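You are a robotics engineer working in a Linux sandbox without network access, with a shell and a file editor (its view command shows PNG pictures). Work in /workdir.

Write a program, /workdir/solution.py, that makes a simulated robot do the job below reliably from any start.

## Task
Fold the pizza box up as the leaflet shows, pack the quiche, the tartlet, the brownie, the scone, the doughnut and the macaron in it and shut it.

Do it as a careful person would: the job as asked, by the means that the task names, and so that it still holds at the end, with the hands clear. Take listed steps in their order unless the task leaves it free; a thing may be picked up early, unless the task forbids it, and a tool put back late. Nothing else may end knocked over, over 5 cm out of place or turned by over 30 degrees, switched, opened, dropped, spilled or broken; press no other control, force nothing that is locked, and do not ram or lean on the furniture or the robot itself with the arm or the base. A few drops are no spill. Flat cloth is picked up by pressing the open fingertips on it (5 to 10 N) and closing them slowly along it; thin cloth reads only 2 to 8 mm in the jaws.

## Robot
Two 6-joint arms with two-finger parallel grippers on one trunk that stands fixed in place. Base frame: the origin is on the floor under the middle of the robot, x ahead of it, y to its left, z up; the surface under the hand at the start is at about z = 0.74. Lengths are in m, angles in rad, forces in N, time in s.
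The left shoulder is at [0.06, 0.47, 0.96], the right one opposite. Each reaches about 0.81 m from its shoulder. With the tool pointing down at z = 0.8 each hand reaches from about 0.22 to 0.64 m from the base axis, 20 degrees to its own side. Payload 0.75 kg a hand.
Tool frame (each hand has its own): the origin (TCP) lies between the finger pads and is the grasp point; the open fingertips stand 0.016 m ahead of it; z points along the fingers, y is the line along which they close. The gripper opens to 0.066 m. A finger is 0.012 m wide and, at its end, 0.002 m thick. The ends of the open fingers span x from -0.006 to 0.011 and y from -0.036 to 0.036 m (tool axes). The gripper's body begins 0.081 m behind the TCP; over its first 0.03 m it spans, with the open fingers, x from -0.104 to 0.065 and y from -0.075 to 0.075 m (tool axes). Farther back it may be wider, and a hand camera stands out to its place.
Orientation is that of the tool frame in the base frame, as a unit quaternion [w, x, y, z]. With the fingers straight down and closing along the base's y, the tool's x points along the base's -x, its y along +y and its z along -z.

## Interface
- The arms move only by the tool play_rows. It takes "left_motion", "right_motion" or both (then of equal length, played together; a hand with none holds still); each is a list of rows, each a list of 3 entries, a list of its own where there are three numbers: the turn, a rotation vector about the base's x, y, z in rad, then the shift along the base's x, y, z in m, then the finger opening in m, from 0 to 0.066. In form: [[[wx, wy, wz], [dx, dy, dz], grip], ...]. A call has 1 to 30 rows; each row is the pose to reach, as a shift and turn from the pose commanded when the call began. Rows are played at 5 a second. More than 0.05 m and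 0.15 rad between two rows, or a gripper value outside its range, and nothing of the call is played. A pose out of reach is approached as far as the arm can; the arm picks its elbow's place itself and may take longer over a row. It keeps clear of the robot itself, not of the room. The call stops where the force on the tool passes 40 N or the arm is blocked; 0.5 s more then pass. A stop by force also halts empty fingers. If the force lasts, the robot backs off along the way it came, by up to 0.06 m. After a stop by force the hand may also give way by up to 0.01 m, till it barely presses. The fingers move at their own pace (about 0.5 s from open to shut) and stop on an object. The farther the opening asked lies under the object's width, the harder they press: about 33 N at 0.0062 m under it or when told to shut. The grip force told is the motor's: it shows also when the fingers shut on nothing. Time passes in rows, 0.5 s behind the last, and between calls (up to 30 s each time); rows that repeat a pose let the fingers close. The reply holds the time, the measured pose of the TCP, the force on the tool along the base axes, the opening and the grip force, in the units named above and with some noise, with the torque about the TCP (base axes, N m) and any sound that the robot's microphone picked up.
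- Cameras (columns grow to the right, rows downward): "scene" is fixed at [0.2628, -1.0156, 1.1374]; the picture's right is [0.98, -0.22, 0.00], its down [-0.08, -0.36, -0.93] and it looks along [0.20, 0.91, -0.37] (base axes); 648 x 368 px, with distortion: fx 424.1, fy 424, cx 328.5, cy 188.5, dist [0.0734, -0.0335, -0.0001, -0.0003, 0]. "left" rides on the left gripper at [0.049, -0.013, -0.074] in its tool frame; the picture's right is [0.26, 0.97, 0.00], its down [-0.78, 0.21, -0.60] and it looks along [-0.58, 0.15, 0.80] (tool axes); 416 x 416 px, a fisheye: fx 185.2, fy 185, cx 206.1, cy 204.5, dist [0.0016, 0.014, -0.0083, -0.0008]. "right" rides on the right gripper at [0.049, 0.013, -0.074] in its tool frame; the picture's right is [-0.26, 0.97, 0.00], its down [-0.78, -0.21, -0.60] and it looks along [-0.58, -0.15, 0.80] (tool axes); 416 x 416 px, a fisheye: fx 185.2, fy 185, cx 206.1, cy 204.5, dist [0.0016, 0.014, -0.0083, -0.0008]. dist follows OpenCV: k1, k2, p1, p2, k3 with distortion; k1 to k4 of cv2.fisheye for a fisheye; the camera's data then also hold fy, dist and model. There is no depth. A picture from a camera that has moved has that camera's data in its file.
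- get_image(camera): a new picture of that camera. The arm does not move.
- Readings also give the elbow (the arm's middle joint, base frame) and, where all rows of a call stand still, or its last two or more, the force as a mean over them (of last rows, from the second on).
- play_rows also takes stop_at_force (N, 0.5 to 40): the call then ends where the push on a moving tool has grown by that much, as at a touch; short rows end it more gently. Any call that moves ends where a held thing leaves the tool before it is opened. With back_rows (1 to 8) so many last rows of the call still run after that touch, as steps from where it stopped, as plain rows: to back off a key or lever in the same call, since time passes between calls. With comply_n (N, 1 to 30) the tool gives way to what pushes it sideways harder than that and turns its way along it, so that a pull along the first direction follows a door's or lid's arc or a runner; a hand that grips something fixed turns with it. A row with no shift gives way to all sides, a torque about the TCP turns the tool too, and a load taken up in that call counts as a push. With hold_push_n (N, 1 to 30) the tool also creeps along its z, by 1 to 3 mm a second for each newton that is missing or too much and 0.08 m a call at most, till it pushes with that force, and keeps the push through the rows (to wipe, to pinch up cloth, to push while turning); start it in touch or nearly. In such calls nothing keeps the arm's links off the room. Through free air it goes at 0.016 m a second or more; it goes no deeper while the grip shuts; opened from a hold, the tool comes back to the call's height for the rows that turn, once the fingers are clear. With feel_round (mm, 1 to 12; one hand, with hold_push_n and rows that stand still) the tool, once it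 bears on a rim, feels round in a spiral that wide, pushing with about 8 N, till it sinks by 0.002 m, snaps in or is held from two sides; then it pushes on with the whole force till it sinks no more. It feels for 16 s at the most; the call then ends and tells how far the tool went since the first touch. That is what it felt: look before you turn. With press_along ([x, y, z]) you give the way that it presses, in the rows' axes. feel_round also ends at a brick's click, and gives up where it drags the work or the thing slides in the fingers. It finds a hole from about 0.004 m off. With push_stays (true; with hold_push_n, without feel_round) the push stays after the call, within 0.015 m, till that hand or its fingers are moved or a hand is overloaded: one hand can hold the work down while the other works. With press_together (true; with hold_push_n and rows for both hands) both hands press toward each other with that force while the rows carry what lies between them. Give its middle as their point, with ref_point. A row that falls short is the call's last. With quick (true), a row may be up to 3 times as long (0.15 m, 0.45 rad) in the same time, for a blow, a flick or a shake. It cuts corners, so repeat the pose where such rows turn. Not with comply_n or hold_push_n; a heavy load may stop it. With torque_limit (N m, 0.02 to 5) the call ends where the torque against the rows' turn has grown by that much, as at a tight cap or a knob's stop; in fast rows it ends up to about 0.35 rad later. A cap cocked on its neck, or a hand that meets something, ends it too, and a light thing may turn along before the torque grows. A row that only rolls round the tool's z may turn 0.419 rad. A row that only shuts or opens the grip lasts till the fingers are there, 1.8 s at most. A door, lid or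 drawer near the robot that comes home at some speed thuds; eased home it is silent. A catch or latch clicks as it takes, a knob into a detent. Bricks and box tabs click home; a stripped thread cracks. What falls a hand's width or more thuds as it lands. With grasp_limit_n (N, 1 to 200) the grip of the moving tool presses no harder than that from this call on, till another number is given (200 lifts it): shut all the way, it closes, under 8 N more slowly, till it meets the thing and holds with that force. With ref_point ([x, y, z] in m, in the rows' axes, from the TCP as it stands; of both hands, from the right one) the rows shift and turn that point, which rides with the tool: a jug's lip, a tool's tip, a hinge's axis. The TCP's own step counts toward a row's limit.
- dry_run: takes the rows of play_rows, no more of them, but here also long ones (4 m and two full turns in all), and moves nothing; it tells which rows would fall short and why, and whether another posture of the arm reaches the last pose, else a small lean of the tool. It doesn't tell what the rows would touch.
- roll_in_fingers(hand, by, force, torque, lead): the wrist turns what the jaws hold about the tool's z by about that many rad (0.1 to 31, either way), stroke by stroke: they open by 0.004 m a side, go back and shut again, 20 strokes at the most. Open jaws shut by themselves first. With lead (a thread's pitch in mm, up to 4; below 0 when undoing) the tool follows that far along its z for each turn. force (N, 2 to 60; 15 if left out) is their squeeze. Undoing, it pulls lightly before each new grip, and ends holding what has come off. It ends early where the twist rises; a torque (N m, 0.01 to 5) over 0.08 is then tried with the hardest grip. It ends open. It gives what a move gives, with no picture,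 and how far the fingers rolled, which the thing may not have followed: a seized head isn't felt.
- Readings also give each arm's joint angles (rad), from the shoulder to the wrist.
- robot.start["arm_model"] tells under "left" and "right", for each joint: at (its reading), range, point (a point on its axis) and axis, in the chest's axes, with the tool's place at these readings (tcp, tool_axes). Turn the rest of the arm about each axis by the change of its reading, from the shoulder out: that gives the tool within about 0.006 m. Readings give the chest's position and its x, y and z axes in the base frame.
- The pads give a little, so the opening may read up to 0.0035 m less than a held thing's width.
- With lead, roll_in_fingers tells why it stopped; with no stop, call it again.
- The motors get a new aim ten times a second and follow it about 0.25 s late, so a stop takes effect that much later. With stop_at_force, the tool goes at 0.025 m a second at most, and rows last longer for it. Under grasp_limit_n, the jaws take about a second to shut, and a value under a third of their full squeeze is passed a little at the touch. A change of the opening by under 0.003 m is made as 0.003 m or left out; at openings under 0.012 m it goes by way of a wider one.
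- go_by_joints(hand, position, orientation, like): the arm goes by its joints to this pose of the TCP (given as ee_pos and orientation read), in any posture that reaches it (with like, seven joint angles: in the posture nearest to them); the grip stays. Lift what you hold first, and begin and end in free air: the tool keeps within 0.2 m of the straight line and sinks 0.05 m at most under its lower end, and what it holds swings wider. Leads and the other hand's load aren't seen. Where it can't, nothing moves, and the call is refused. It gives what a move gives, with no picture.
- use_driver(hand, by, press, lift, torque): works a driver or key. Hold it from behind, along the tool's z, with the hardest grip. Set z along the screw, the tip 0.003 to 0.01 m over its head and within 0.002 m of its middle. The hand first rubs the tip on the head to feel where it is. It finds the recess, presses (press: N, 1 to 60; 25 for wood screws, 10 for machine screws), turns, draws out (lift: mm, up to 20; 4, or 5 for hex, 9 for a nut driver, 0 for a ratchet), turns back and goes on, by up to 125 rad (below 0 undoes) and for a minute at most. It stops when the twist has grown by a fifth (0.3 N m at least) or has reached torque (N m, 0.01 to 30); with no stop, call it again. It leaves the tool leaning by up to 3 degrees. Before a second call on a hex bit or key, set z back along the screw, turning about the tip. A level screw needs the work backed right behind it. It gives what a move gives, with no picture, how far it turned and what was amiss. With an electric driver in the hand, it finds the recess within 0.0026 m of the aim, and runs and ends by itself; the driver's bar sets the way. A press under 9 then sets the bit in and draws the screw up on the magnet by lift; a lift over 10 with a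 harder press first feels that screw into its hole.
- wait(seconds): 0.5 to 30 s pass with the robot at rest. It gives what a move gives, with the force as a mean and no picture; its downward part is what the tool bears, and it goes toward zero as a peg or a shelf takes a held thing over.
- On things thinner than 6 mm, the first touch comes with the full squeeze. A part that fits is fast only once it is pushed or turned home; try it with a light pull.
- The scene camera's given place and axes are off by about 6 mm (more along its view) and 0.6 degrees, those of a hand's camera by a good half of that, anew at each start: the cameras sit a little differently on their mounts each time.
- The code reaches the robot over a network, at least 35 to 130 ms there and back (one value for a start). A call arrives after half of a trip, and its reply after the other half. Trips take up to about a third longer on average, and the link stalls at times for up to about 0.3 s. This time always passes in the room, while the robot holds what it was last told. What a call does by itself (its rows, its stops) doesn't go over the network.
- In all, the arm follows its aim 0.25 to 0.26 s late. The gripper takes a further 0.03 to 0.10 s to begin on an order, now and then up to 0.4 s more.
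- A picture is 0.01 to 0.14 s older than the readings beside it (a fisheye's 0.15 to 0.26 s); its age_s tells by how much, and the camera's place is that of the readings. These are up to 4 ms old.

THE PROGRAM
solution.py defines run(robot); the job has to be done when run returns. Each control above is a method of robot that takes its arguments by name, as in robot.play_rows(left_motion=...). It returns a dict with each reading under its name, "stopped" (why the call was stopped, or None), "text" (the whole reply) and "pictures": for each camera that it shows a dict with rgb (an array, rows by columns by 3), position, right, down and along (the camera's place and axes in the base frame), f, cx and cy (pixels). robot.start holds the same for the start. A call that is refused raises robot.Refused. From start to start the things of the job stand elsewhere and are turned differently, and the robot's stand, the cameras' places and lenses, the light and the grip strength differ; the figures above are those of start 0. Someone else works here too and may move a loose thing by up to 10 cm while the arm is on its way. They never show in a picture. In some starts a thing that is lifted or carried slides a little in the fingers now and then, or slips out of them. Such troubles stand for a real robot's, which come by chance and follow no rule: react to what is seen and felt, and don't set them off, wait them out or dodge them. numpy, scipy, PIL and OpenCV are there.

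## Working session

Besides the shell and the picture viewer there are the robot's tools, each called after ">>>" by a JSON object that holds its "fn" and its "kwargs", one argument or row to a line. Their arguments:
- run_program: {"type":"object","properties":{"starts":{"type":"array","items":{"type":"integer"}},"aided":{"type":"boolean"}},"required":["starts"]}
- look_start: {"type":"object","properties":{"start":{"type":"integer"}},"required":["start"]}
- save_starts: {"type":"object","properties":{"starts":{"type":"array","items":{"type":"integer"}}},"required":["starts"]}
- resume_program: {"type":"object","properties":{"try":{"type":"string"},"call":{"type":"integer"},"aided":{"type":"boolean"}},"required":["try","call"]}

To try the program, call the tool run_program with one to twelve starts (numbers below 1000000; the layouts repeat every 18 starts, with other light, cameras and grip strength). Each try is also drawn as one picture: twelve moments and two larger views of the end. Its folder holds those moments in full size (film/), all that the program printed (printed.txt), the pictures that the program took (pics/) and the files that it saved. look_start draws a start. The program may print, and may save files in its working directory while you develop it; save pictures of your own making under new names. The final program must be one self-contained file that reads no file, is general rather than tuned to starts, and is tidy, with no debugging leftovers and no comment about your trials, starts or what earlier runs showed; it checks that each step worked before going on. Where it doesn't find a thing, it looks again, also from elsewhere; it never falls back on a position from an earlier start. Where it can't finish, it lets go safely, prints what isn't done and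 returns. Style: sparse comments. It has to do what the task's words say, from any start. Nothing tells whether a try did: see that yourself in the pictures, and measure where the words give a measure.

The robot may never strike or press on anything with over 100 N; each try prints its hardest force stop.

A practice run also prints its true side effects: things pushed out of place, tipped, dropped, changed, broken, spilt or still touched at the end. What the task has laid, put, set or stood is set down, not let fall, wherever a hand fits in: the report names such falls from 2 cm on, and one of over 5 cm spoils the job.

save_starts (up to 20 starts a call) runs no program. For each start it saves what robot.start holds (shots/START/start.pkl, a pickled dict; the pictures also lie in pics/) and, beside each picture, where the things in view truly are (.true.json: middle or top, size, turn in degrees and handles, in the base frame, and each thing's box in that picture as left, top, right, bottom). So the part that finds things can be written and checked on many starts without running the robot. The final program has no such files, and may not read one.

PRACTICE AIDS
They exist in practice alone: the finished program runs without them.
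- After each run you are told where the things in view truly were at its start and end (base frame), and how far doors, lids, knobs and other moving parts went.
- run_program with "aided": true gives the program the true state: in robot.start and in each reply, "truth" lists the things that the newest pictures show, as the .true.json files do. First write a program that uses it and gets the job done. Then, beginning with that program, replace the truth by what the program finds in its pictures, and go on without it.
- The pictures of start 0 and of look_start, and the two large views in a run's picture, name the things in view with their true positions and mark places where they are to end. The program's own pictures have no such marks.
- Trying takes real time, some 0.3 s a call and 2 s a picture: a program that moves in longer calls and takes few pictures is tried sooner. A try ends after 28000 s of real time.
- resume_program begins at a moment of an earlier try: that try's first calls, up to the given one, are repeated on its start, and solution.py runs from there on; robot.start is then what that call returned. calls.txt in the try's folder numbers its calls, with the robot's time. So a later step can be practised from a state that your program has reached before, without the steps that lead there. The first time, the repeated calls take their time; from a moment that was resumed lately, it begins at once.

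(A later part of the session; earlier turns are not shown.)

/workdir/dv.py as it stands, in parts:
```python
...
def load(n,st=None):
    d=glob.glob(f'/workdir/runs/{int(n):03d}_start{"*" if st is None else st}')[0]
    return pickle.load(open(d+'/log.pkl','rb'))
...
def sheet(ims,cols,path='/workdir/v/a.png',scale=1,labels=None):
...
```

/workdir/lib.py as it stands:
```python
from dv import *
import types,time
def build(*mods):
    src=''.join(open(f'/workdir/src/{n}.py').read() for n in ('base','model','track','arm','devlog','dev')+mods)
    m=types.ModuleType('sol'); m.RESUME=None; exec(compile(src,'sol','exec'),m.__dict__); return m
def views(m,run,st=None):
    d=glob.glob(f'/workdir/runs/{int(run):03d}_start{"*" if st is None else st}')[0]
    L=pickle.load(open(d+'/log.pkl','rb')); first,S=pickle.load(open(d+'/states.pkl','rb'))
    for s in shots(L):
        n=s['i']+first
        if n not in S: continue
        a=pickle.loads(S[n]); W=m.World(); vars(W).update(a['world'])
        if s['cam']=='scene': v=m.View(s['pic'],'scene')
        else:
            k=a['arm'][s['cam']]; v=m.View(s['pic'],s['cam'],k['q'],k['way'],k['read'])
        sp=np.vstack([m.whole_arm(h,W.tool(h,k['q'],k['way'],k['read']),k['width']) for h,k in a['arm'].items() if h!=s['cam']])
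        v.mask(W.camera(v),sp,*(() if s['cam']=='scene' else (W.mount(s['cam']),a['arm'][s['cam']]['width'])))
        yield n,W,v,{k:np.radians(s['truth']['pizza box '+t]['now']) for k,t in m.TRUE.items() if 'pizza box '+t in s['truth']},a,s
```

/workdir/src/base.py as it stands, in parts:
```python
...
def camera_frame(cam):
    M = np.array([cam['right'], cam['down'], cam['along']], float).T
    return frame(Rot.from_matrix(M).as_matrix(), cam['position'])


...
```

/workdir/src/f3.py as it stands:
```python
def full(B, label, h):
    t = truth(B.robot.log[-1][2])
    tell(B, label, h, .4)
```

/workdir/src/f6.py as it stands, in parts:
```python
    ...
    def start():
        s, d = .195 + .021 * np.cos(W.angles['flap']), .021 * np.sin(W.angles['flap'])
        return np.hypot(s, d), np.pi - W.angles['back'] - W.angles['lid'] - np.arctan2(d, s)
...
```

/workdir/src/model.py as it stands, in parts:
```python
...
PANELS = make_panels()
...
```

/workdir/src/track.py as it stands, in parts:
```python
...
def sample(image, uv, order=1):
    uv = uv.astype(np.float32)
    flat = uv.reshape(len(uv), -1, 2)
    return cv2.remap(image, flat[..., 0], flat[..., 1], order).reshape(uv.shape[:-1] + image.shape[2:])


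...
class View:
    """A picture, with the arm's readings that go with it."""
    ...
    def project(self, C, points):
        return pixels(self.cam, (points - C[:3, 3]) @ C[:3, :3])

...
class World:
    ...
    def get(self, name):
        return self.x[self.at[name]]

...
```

```bash
cd /workdir; for r in 022 023; do echo "== $r"; cat runs/$r*/printed.txt | cut -c1-150; sed -n '/^def job/,$p' runs/$r*/solution.py | grep -v RESUME; done; cat dv.py; nproc
```

```text
== 022
43 press a=0.047 end=138: s-=78 box(411,-155,741,1,t0) r off(1.0,-0.9,2.3) w65.5 g0 F(-2,-4,24)
44 slide 96: s-=86 r off(-3.1,-0.1,1.0) w49.1 g0 F(-4,-3,20)
45 slide 117: s-=108 r off(-2.1,0.2,0.9) w42.9 g0 F(-4,-2,19)
46 slide 138: s-=128 r off(-2.9,0.6,1.6) w35.3 g0 F(-4,-3,18)
47 hard 10: s-=137 fe-=-5 be-=-5 r off(-4.9,0.7,1.4) w28.1 g4 F(-9,-3,18)
48 hard 20: s-=144 fe-=-19 be-=-19 r off(-5.8,0.8,1.4) w23.9 g5 F(-12,-4,26)
51 off 103/108: s-=81 fe-=-3 be-=-3 box(419,-155,741,0,t0)
55 gripped: s-=88 box(413,-154,741,0,t0) r off(0.7,-0.1,-0.6) w2.2 g22 F(-1,-2,1)
56 moved: box(366,-189,742,0,t0) r off(0.2,1.9,-0.4) w2.0 g22 F(2,2,-1)
58 off 84/87: s-=81
choose side+ (np.float64(0.4568997971801703), 'right', -1, -0.15, 0)
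62 over: r off(-0.5,-0.3,0.3) w59.0 g0 F(-3,-3,2)
63 press: r off(0.9,1.6,0.8) w58.8 g0 F(2,1,18)
64 close: r off(1.5,2.5,-0.2) w50.8 g6 F(6,4,10)
65 roll: s+=4 box(365,-191,741,0,t0) r off(-9.2,0.4,-11.8) w14.7 g0 F(-0,4,9)
68 off 73/73: box(346,-191,742,0,t0)
71 over: r off(0.5,0.6,-0.6) w60.1 g0 F(0,0,0)
72 press: r off(0.8,-0.1,2.5) w60.1 g0 F(-0,2,22)
73 close: r off(0.9,-2.8,0.4) w50.9 g6 F(2,-1,11)
74 roll: s+=58 r off(2.8,-3.6,1.7) w46.5 g7 F(4,1,18)
77 off 46/46: s+=26 box(340,-190,741,0,t0)
82 over: r off(-0.3,1.0,-0.8) w54.0 g0 F(-2,-0,0)
83 press: r off(0.1,1.1,1.1) w54.2 g1 F(1,-1,19)
84 close: r off(1.1,0.3,0.7) w42.6 g5 F(5,2,12)
85 roll: s+=83 r off(0.6,-0.5,2.1) w39.3 g6 F(0,0,20)
88 off 64/66: s+=42 box(336,-189,741,0,t0)
93 press a=0.023 end=153: r off(1.0,-1.6,0.8) w65.9 g0 F(-0,-2,17)
94 slide 78: s+=71 r off(2.0,-2.1,0.5) w45.6 g2 F(4,2,8)
95 slide 116: s+=110 r off(2.9,-0.6,1.8) w29.0 g0 F(1,0,18)
96 slide 153: s+=138 fe+=-6 be+=-6 r off(3.9,-2.5,1.6) w12.8 g4 F(5,2,14)
98 off 60/62: s+=74 fe+=-1 be+=-1 box(324,-190,742,2,t0)
101 press a=0.044 end=138: r off(0.6,-0.7,2.5) w65.8 g0 F(1,-1,19)
102 slide 94: s+=91 r off(0.2,-1.2,0.1) w47.7 g2 F(2,1,9)
103 slide 116: s+=112 r off(0.3,-2.0,0.6) w42.8 g3 F(2,1,10)
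104 slide 138: s+=133 r off(1.8,-0.6,2.1) w32.0 g0 F(1,1,17)
105 hard 10: s+=139 fe+=-8 be+=-8 r off(3.7,-1.0,2.2) w26.1 g5 F(6,3,15)
106 hard 20: s+=144 fe+=-19 be+=-19 box(320,-191,741,2,t0) r off(3.2,-1.9,2.6) w22.9 g7 F(10,3,22)
109 off 85/87: s+=80 fe+=-4 be+=-4 box(299,-194,741,4,t0)
stopped: None row 1 (row 1: the arm would meet the robot's body; short by 0.023 m and 0.035 rad)
stopped: None row 1 (row 1: the arm would meet the robot's body; short by 0.015 m and 0.0 rad)
115 gripped: r off(-0.1,-0.5,-0.4) w0.0 g12 F(-0,-0,-1)
116 moved: r off(-1.5,1.4,-1.1) w0.0 g12 F(-1,-0,0)
118 off 87/98:
stopped: None row 1 (row 1: the arm would meet the robot's body; short by 0.009 m and 0.0 rad)
stopped: None row 3 (row 3: the arm would meet the robot's body; short by 0.013 m and 0.0 rad)
stopped: None row 1 (row 1: the arm would meet the robot's body; short by 0.027 m and 0.017 rad)
123 pin tilt 0.15: l off(0.0,0.0,0.0) w0.0 g16 F(0,-1,1)
ear back ear- right [ 3.38 -1.    0.    0.  ]
Traceback (most recent call last):
  File "solution.py", line 862, in run
    job(robot)
    ~~~^^^^^^^
  File "solution.py", line 1119, in job
    ear(B, name, 'right')
    ~~~^^^^^^^^^^^^^^^^^^
  File "solution.py", line 1033, in ear
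    B.travel(h, *at(-.3, .045)); look(B, h)
    ~~~~~~~~^^^^^^^^^^^^^^^^^^^
  File "solution.py", line 712, in travel
    self.jump(hand, B)
    ~~~~~~~~~^^^^^^^^^
  File "solution.py", line 722, in jump
    self.take(self.robot.go_by_joints(hand=hand, position=C[:3, 3].tolist(), orientation=[w, x, y, z],
              ~~~~~~~~~~~~~~~~~~~~~~~^^^^^^^^^^^^^^^^^^^^^^^^^^^^^^^^^^^^^^^^^^^^^^^^^^^^^^^^^^^^^^^^^
  File "solution.py", line 750, in call
    r = getattr(self.r, name)(**kw)
Refused: it found no way there; nothing moved
def job(robot):
    B = begin(robot); W = B.world
    push(B, 'side-', 'right', 1, 0, 0, want=np.radians(138), hard=20)
    place(B, 'right', .375, -.19, 0)
    fold_up(B, 'side+', ['right'])
    place(B, 'right', .375, -.16, 0)
    pin(B, 'left', (-.07, .19))
    for name in ('back ear-', 'back ear+', 'front ear+'):
        ear(B, name, 'right')
    unpin(B, 'left')
    pin(B, 'right', (0, -.16))
    ear(B, 'front ear-', 'left')
    unpin(B, 'right')
    B.travel('left', parking('left'))
    fold_up(B, 'top', ['right'], 1)
    lift(B, 'front', *choose(W, 'front', ['right']))
    place(B, 'right', .36, -.13, 0)
    pin(B, 'right', (0, -.07))
    roll_over(B, 'left')
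    unpin(B, 'right')
    B.picture('scene')


== 023
116 gripped: s+=90 s-=81 fe+=-4 be+=-4 box(307,-194,742,4,t0) r off(-0.2,-0.6,0.0) w2.3 g18 F(0,-0,-1)
117 moved: box(388,-160,742,0,t1) r off(-0.7,1.6,1.6) w2.0 g23 F(-3,-2,1)
119 off 94/97: s+=80
126 pin tilt 0.30: fe-=-3 l off(1.3,-0.9,3.3) w0.0 g16 F(-1,4,19)
ear back ear- right [ 0.05 -1.    0.    0.  ]
131 ear 29: s-=86 be-=28 r off(-0.9,-2.0,-0.8) w33.9 g0 F(-2,-2,1)
132 ear 57: be-=58 box(390,-159,742,0,t0) r off(-0.2,-2.0,-0.6) w52.2 g0 F(-1,-2,1)
133 ear 86: be-=88 r off(0.1,-1.2,-0.7) w61.8 g0 F(-1,-3,1)
134 ear 115: s-=88 be-=116 r off(1.2,-2.2,-0.5) w44.3 g0 F(-2,-2,1)
135 ear 143: s-=85 be-=144 r off(1.3,-2.5,-0.9) w29.6 g0 F(-1,-3,1)
136 ear 172: s-=86 be-=172 box(392,-159,742,1,t0) r off(4.3,-4.6,-0.3) w8.1 g14 F(4,-0,-2)
138 off 101/127: s-=82 be-=90
ear back ear+ right [ 0.06 -1.    0.    0.  ]
144 ear 29: s+=85 be+=28 r off(1.1,-2.9,-1.7) w34.2 g0 F(4,-1,-2)
145 ear 57: be+=61 r off(0.6,-2.6,-1.7) w52.2 g0 F(3,0,-2)
146 ear 86: be+=93 r off(1.3,-1.2,0.2) w61.8 g0 F(4,0,-1)
147 ear 115: be+=125 r off(0.7,-0.1,-0.2) w43.6 g0 F(-2,-2,0)
148 ear 143: s+=84 be+=149 r off(1.0,-1.7,0.9) w28.2 g1 F(-2,-3,0)
149 ear 172: s+=88 be+=172 box(394,-158,742,2,t0) r off(-0.9,-1.9,0.9) w9.0 g6 F(-5,-3,2)
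151 off 102/116: s+=80 be+=90 box(388,-161,742,0,t0)
ear front ear+ right [ 1.36 -1.    0.45 -0.3 ]
159 ear 29: s+=92 fe+=32 r off(5.7,-4.3,-2.1) w33.5 g0 F(4,3,-1)
160 ear 57: fe+=58 r off(-0.4,1.3,-2.4) w52.0 g0 F(3,4,-0)
161 ear 86: fe+=87 r off(0.0,1.6,-1.9) w59.4 g0 F(3,4,-0)
162 ear 115: fe+=119 r off(-0.2,-0.1,-2.6) w43.5 g0 F(2,3,-0)
163 ear 143: s+=88 fe+=145 r off(0.0,0.2,-2.5) w29.6 g0 F(2,3,-1)
164 ear 172: s+=92 fe+=172 r off(-5.1,5.2,1.7) w10.4 g11 F(-7,-2,6)
166 off 58/66: s+=80 fe+=93 box(386,-162,742,-1,t0)
172 pin tilt 0.25: box(386,-160,741,-1,t0) r off(-0.5,-0.8,0.8) w0.0 g4 F(-4,-5,22)
ear front ear- left [ 0.68  1.   -0.45  0.  ]
178 ear 29: fe-=28 l off(-3.7,1.6,-2.8) w34.2 g0 F(-2,4,1)
179 ear 57: s-=83 fe-=58 l off(2.8,3.4,-1.6) w52.1 g0 F(-1,5,2)
180 ear 86: fe-=90 l off(0.4,2.3,-0.8) w59.1 g0 F(-2,5,1)
181 ear 115: fe-=120 l off(0.1,2.0,-1.5) w44.4 g0 F(-2,6,1)
182 ear 143: s-=86 fe-=148 l off(2.3,2.2,-1.3) w29.9 g1 F(-1,5,1)
183 ear 172: s-=91 fe-=172 l off(6.1,2.7,1.6) w8.7 g12 F(0,3,8)
185 off 131/147: s-=82 fe-=91 box(388,-159,741,-1,t0)
choose top (np.float64(1.1777857589212954), 'right', 1, -0.15, -0.015)
193 over: r off(0.3,-0.3,-0.5) w64.2 g0 F(-3,-4,1)
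194 press: r off(0.7,0.9,1.1) w64.8 g1 F(0,-1,19)
195 close: r off(-1.5,2.0,0.6) w54.0 g7 F(4,6,12)
196 roll: s-=88 fe-=98 top=27 inner=28 box(383,-165,741,-3,t0) r off(2.0,0.3,3.5) w49.6 g6 F(2,-2,21)
199 off 58/70: s-=82 fe-=91 top=8 inner=8 box(382,-170,742,-3,t0)
202 over: r off(-0.4,0.1,0.3) w63.0 g0 F(1,-0,1)
203 press: r off(-3.6,-0.2,0.5) w60.5 g0 F(-6,-11,21)
204 close: box(382,-167,742,-3,t0) r off(-3.8,4.1,0.1) w51.5 g7 F(3,7,11)
205 roll: fe-=105 top=24 inner=51 box(381,-173,742,-2,t0) r off(-2.5,1.4,2.1) w45.2 g6 F(-0,-1,19)
208 off 96/109: s-=79 fe-=91 top=8 inner=22 box(381,-181,742,-2,t0)
211 over: r off(0.0,0.6,0.1) w57.1 g0 F(-0,-1,2)
212 press: r off(-0.5,0.0,1.6) w56.9 g0 F(-3,-4,21)
213 close: box(381,-179,742,-2,t0) r off(-3.0,0.6,-1.0) w46.9 g6 F(0,2,12)
214 roll: s-=86 fe-=94 top=20 inner=82 box(376,-184,741,-3,t0) r off(3.6,-1.9,-1.7) w29.5 g1 F(3,3,14)
217 off 54/75: s-=80 fe-=88 top=10 inner=43 box(376,-193,742,-3,t0)
220 press a=0.025 end=154: r off(0.3,-0.5,1.4) w66.0 g0 F(0,-1,20)
221 slide 85: top=16 inner=67 r off(-1.8,-0.3,-0.4) w45.1 g0 F(1,3,8)
222 slide 119: top=24 inner=95 r off(-0.8,-1.1,0.4) w30.8 g0 F(3,3,7)
223 slide 154: top=17 inner=135 r off(-0.5,1.0,1.4) w15.7 g0 F(3,3,15)
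225 off 67/96: top=12 inner=72 box(374,-195,742,-4,t0)
choose front (np.float64(0.5242743749175492), 'right', 1, 0.15, 0)
231 over: r off(0.8,-0.6,-2.0) w65.8 g0 F(2,2,-2)
232 press: r off(1.0,0.7,3.3) w64.6 g0 F(-2,-5,20)
233 close: inner=77 box(374,-192,742,-4,t0) r off(-1.3,3.7,0.6) w56.8 g6 F(4,7,10)
234 roll: front=54 top=16 box(374,-196,741,-2,t0) r off(-0.2,1.8,3.4) w54.5 g6 F(1,0,20)
237 off 92/146: front=25 top=12 inner=73 box(372,-205,741,-2,t0)
243 gripped: s+=88 box(377,-204,741,-3,t0) r off(-1.9,-0.7,-0.7) w2.2 g19 F(-2,-1,2)
244 moved: box(366,-129,743,0,t1) r off(-0.4,0.9,0.7) w2.1 g19 F(-3,-2,0)
246 off 93/123: s+=80
251 pin tilt 0.30: box(367,-128,741,0,t0) r off(-0.3,0.1,1.2) w0.0 g18 F(-2,-4,20)
roll [ 1.    1.   -0.1  -0.02]
256 behind: l off(0.6,0.6,0.4) w65.7 g0 F(1,0,-0)
257 step 0 w66: l off(-1.1,-2.0,-0.1) w65.7 g0 F(-0,0,1)
258 step 1 w66: front=41 l off(3.6,0.8,2.5) w66.0 g1 F(-2,6,0)
259 step 2 w66: front=48 l off(4.0,1.3,-2.0) w66.0 g1 F(2,3,-5)
260 step 3 w66: front=51 box(367,-128,743,0,t1) l off(4.1,4.3,-2.3) w66.0 g1 F(2,2,-5)
261 step 4 w66: front=67 l off(4.0,0.8,1.8) w66.0 g1 F(1,8,-1)
262 step 5 w66: front=84 l off(-1.3,-0.5,1.3) w66.0 g1 F(-0,6,-1)
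263 step 6 w66: front=88 box(367,-128,741,0,t0) l off(-3.8,-3.2,2.5) w66.0 g1 F(-0,6,0)
264 step 7 w57: fe-=92 front=91 l off(-10.4,-7.8,3.4) w57.4 g1 F(-0,2,2)
265 step 8 w55: front=86 l off(-3.0,-0.9,-2.2) w54.7 g1 F(-1,3,-3)
266 step 9 w53: l off(-2.3,-0.4,-1.3) w52.2 g1 F(-1,2,-2)
267 step 10 w50: front=79 inner=77 l off(1.4,1.5,-0.1) w51.8 g0 F(-1,4,2)
268 step 11 w49: inner=84 l off(1.7,0.8,-0.7) w48.8 g0 F(-2,3,2)
269 step 12 w47: top=13 inner=89 l off(1.4,0.3,0.2) w46.4 g2 F(-3,5,3)
270 step 13 w45: fe+=96 fe-=94 front=82 l off(1.3,-1.1,3.0) w45.9 g5 F(-0,6,4)
271 step 14 w42: fe+=98 fe-=96 inner=91 l off(0.8,-2.6,5.6) w45.3 g7 F(-1,4,9)
272 step 15 w39: fe+=106 fe-=104 front=90 top=8 inner=96 l off(0.8,-5.2,7.9) w39.6 g6 F(-2,5,11)
273 step 16 w35: top=10 l off(0.6,-6.3,10.5) w38.0 g13 F(-3,7,16)
274 step 17 w31: fe+=90 fe-=90 top=20 inner=127 l off(-5.7,-1.9,-8.5) w31.7 g1 F(-0,0,3)
275 step 18 w27: l off(-7.3,-3.6,-2.9) w27.4 g2 F(-1,2,1)
276 step 19 w22: top=28 l off(-7.7,-3.5,-1.5) w22.7 g6 F(-2,2,1)
277 step 20 w16: top=38 inner=125 l off(-7.6,-3.7,-1.3) w18.0 g8 F(-3,2,1)
278 step 21 w11: top=50 inner=123 l off(-5.7,-2.9,-1.9) w12.6 g7 F(-5,5,-1)
279 step 22 w10: top=53 box(369,-127,742,-1,t0) l off(-4.4,-2.3,-1.1) w11.2 g7 F(-6,5,-0)
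280 squeeze: top=58 l off(-3.9,-1.0,-1.2) w8.3 g23 F(-5,5,-1)
281 open: top=45 inner=117 l off(-3.1,-1.9,0.2) w28.7 g1 F(-1,0,1)
283 off 92/124: front=52 top=27 inner=73
def job(robot):
    B = begin(robot); W = B.world
    place(B, 'right', .38, -.16, 0, 'side+')
    pin(B, 'left', (-.07, .19))
    for name in ('back ear-', 'back ear+', 'front ear+'):
        ear(B, name, 'right')
    unpin(B, 'left')
    pin(B, 'right', (0, -.16))
    ear(B, 'front ear-', 'left')
    unpin(B, 'right')
    B.travel('left', parking('left'))
    fold_up(B, 'top', ['right'], 1)
    lift(B, 'front', *choose(W, 'front', ['right']))
    place(B, 'right', .36, -.13, 0, 'side+')
    pin(B, 'right', (0, -.07))
    roll_over(B, 'left')
    unpin(B, 'right')
    B.picture('scene')


import sys;sys.path.insert(0,'/workdir/src')
import pickle,glob,numpy as np,cv2
np.set_printoptions(precision=4,suppress=True,linewidth=170)
def load(n,st=None):
    d=glob.glob(f'/workdir/runs/{int(n):03d}_start{"*" if st is None else st}')[0]
    return pickle.load(open(d+'/log.pkl','rb'))
def shots(L):
    out=[];last=L[0][2]
    for i,(name,kw,r,note) in enumerate(L):
        if 'clock' in r: last=r
        if name=='get_image':
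            out.append(dict(i=i,cam=kw['camera'],pic=r['pictures'][kw['camera']],read=last,truth={t['name']:t for t in r.get('truth',[])},note=note))
    return out
def sheet(ims,cols,path='/workdir/v/a.png',scale=1,labels=None):
    ims=[cv2.resize(np.ascontiguousarray(i),None,fx=scale,fy=scale,interpolation=cv2.INTER_CUBIC if scale>=1 else cv2.INTER_AREA) for i in ims]
    H=max(i.shape[0] for i in ims);W=max(i.shape[1] for i in ims)
    rows=(len(ims)+cols-1)//cols
    S=np.zeros((rows*H,cols*W,3),np.uint8)
    for k,i in enumerate(ims):
        cv2.putText(i,str(k if labels is None else labels[k]),(4,18),0,0.6,(255,255,0),2)
        S[k//cols*H:k//cols*H+i.shape[0],k%cols*W:k%cols*W+i.shape[1]]=i
    cv2.imwrite(path,S[:,:,::-1])
def scatter(x,y,c=None,xl=None,yl=None,W=300,H=230,grid=5):
    im=np.full((H,W,3),255,np.uint8);x=np.asarray(x,float);y=np.asarray(y,float)
    xl=xl or (x.min(),x.max());yl=yl or (y.min()-1,y.max()+1)
    px=lambda a:int((a-xl[0])/(xl[1]-xl[0])*(W-1));py=lambda a:int((yl[1]-a)/(yl[1]-yl[0])*(H-1))
    for g in np.arange(np.ceil(yl[0]/grid)*grid,yl[1],grid):
        cv2.line(im,(0,py(g)),(W,py(g)),(120,)*3 if g==0 else (220,)*3,1);cv2.putText(im,'%g'%g,(W-28,py(g)),0,.35,(0,0,0))
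    cv2.line(im,(px(0),0),(px(0),H),(120,)*3,1);cv2.rectangle(im,(0,0),(W-1,H-1),(0,0,0))
    c=np.zeros(len(x)) if c is None else (np.asarray(c,float)-np.min(c))/(np.ptp(c)+1e-9)
    for a,b,k in zip(x,y,c): cv2.circle(im,(px(a),py(b)),2,(int(255*k),0,int(255*(1-k))),-1)
    return im
2
```

```bash
cd /workdir; cat > t10.py <<'EOF'
from lib import *
m=build()
ims=[]
for s in range(18):
    st=pickle.load(open(f'shots/{s}/start.pkl','rb')); cam=st['pictures']['scene']; v=m.View(cam,'scene'); C=m.camera_frame(cam)
    ys,xs=np.meshgrid(np.arange(.45,-.8,-.005),np.arange(.85,.1,-.005))
    uv=v.project(C,np.c_[xs.ravel(),ys.ravel(),np.full(xs.size,.74)]).reshape(*xs.shape,2).astype(np.float32)
    im=cv2.remap(cam['rgb'],uv[...,0],uv[...,1],1)
    px=lambda P:np.c_[(.45-P[:,1])/.005,(.85-P[:,0])/.005].round().astype(np.int32)
    for n,(_,_,_,sh) in m.PANELS.items(): cv2.polylines(im,[px(np.array(sh)+[.42,-.21])],True,(255,0,0),1)
    ims.append(im)
sheet(ims,5)
EOF
python3 t10.py; python3 - <<'EOF'
import json,glob
for s in range(18):
    T={}
    for f in glob.glob(f'/workdir/shots/{s}/pics/*.true.json'):
        d=json.load(open(f)); d=d if isinstance(d,list) else d.get('things',d)
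        for t in d: T[t['name']]=t
    print(s,*[(n[:7],[round(x,3) for x in T[n].get('centre',[])[:2]],round(T[n]['yaw'])) for n in ('pastry board','leaflet') if n in T], T.get('leaflet',{}).get('size'))
EOF
```

```text
0 ('pastry ', [0.627, 0.227], -24) None
1 ('pastry ', [0.455, 0.216], -12) None
2 ('pastry ', [0.533, 0.134], -126) None
3 ('pastry ', [0.471, 0.185], 76) None
4 ('pastry ', [0.511, 0.219], 101) None
5 ('pastry ', [0.489, 0.225], -122) None
6 ('pastry ', [0.569, 0.185], 4) None
7 ('pastry ', [0.533, 0.29], 154) None
8 None
9 None
10 None
11 ('pastry ', [0.548, 0.243], -131) None
12 ('pastry ', [0.47, 0.21], -34) None
13 ('pastry ', [0.482, 0.209], -91) None
14 ('pastry ', [0.454, 0.139], 98) None
15 ('pastry ', [0.438, 0.204], 143) None
16 ('pastry ', [0.568, 0.224], 32) None
17 None
```

View /workdir/v/a.png

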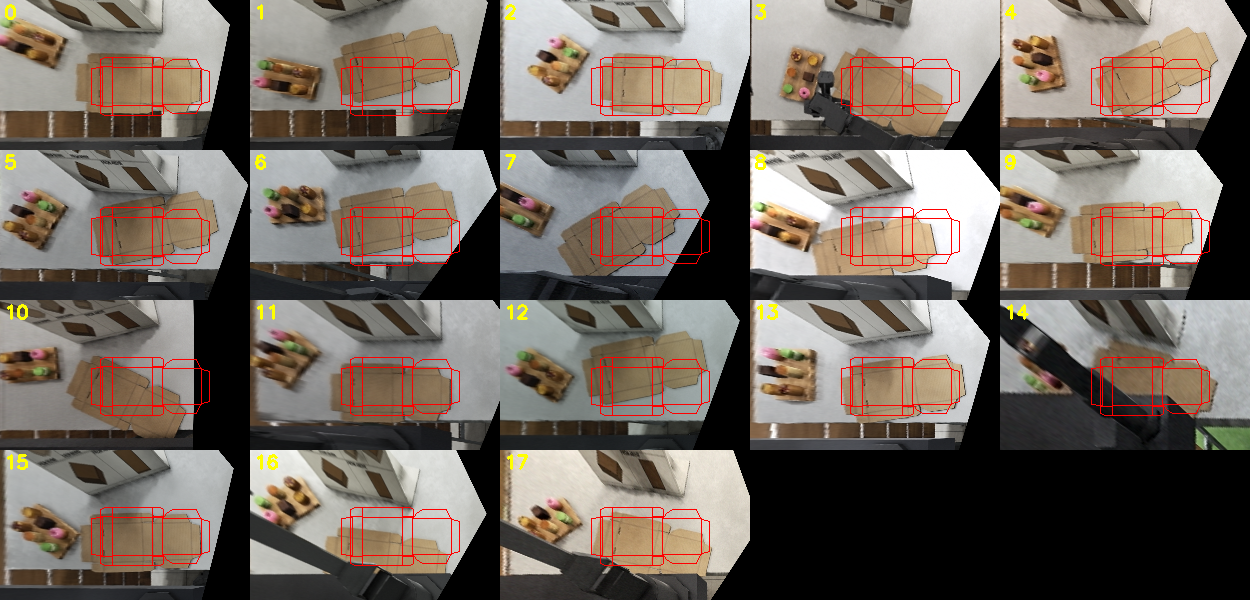

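```bash
cd /workdir; cat > t11.py <<'EOF'
from lib import *
import json
m=build()
def truths(s):
    T={}
    for f in glob.glob(f'/workdir/shots/{s}/pics/*.true.json'):
        d=json.load(open(f)); d=d if isinstance(d,list) else d.get('things',d)
        for t in d: T[t['name']]=t
    return T
if __name__=='__main__':
  ims=[]
  for s in range(18):
    st=pickle.load(open(f'shots/{s}/start.pkl','rb')); cam=st['pictures']['left']; v=m.View(cam,'left'); C=m.camera_frame(cam)
    T=truths(s); c=np.mean([T[n]['centre'] for n in ('quiche','tartlet','brownie','scone','doughnut','macaron') if n in T] or [[.5,.22,0]],0)
    ys,xs=np.meshgrid(c[1]+np.arange(.16,-.16,-.0015),c[0]+np.arange(.16,-.16,-.0015))
    uv=v.project(C,np.c_[xs.ravel(),ys.ravel(),np.full(xs.size,.76)]).reshape(*xs.shape,2).astype(np.float32)
    ims.append(cv2.remap(v.rgb.clip(0,255).astype(np.uint8),uv[...,0],uv[...,1],1))
  sheet(ims,6)
  print({k:(v.get('size'),v['centre'][2]) for k,v in truths(15).items() if 'pizza' not in k})
EOF
python3 t11.py
```

```text
{'quiche': ([0.05, 0.05, 0.019], 0.759), 'tartlet': ([0.05, 0.05, 0.019], 0.759), 'brownie': ([0.046, 0.04, 0.021], 0.76), 'scone': ([0.046, 0.046, 0.026], 0.763), 'doughnut': ([0.052, 0.052, 0.022], 0.761), 'macaron': ([0.044, 0.044, 0.022], 0.761), 'pastry board': ([0.16, 0.25, 0.01], 0.745)}
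```

View /workdir/v/a.png

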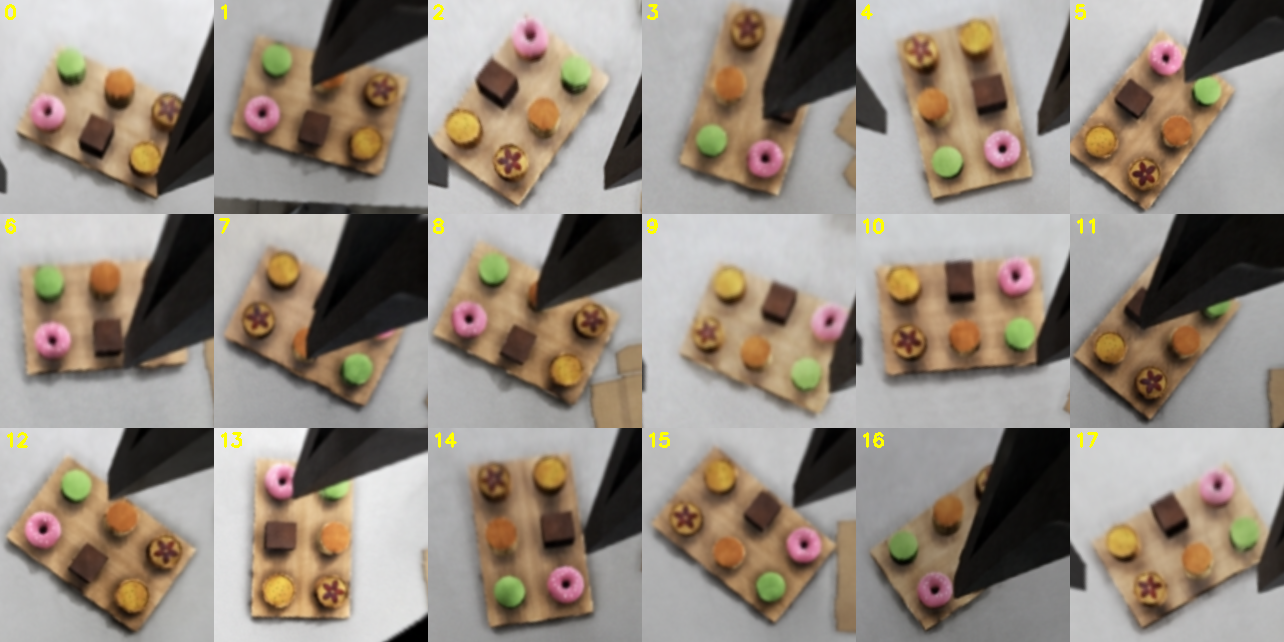

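```bash
cd /workdir; cat > t12.py <<'EOF'
from t11 import *
N=('quiche','tartlet','brownie','scone','doughnut','macaron')
D={n:[] for n in N+('board','card','tartring')}
for s in range(18):
    st=pickle.load(open(f'shots/{s}/start.pkl','rb')); cam=st['pictures']['left']; v=m.View(cam,'left'); C=m.camera_frame(cam)
    T=truths(s)
    if not all(n in T for n in N): continue
    lit=np.percentile(v.bright[100:250,100:320],70)
    P=np.array([T[n]['centre'] for n in N])
    # correct the camera's offset with the macaron/doughnut colour
    best=None
    def feat(p,r,off,r0=0):
        g=np.arange(-r,r+1e-9,.002); x,y=np.meshgrid(g,g); k=(np.hypot(x,y)<=r)&(np.hypot(x,y)>=r0)
        uv=v.project(C,np.c_[p[0]+x[k]+off[0],p[1]+y[k]+off[1],np.full(k.sum(),p[2])])
        c=m.sample(v.rgb,uv)+6
        return np.c_[np.log(c[:,0]/c[:,1]),np.log(c[:,1]/c[:,2]),np.log(c[:,0]/lit)]
    offs=[(a,b) for a in np.arange(-.024,.025,.002) for b in np.arange(-.024,.025,.002)]
    off=min(offs,key=lambda o:feat(P[5]+[0,0,.01],.02,o)[:,0].mean()+feat(P[4]+[0,0,.005],.024,o)[:,1].mean()-.5*feat(P[0]+[0,0,.008],.022,o)[:,1].mean())
    for n,p in zip(N,P):
        f=np.median(feat(p+[0,0,.009],.01 if n=='tartlet' else .014,off,.008*(n=='doughnut')),0)
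        if f[2]>-1.6 and abs(f[:2]).max()>.12: D[n].append(f)
    D['tartring'].append(np.median(feat(P[1]+[0,0,.009],.024,off,.019),0))
    D['board'].append(np.median(np.vstack([feat(np.r_[P[i:i+4,:2].mean(0),.75],.015,off) for i in (0,2)]),0))
for n,f in D.items():
    if f: f=np.array(f); print(n,len(f),'med',np.median(f,0).round(2),'lo',np.percentile(f,8,0).round(2),'hi',np.percentile(f,92,0).round(2))
EOF
python3 t12.py
```

```text
quiche 15 med [0.26 0.81 0.1 ] lo [ 0.16  0.7  -0.02] hi [0.31 0.87 0.18]
tartlet 16 med [ 0.44  0.22 -0.36] lo [ 0.32  0.1  -0.55] hi [ 0.53  0.46 -0.2 ]
brownie 14 med [ 0.37  0.18 -0.71] lo [ 0.35  0.16 -0.78] hi [ 0.38  0.2  -0.54]
scone 16 med [0.46 0.64 0.02] lo [ 0.37  0.61 -0.08] hi [0.51 0.65 0.11]
doughnut 16 med [ 0.45 -0.19  0.14] lo [ 0.33 -0.21  0.05] hi [ 0.52 -0.14  0.21]
macaron 18 med [-0.23  0.59 -0.2 ] lo [-0.28  0.42 -0.66] hi [-0.13  0.63 -0.1 ]
board 18 med [0.19 0.26 0.04] lo [ 0.13  0.21 -0.07] hi [0.21 0.31 0.1 ]
tartring 18 med [ 0.28  0.43 -0.23] lo [ 0.12  0.12 -1.35] hi [ 0.35  0.53 -0.03]
```

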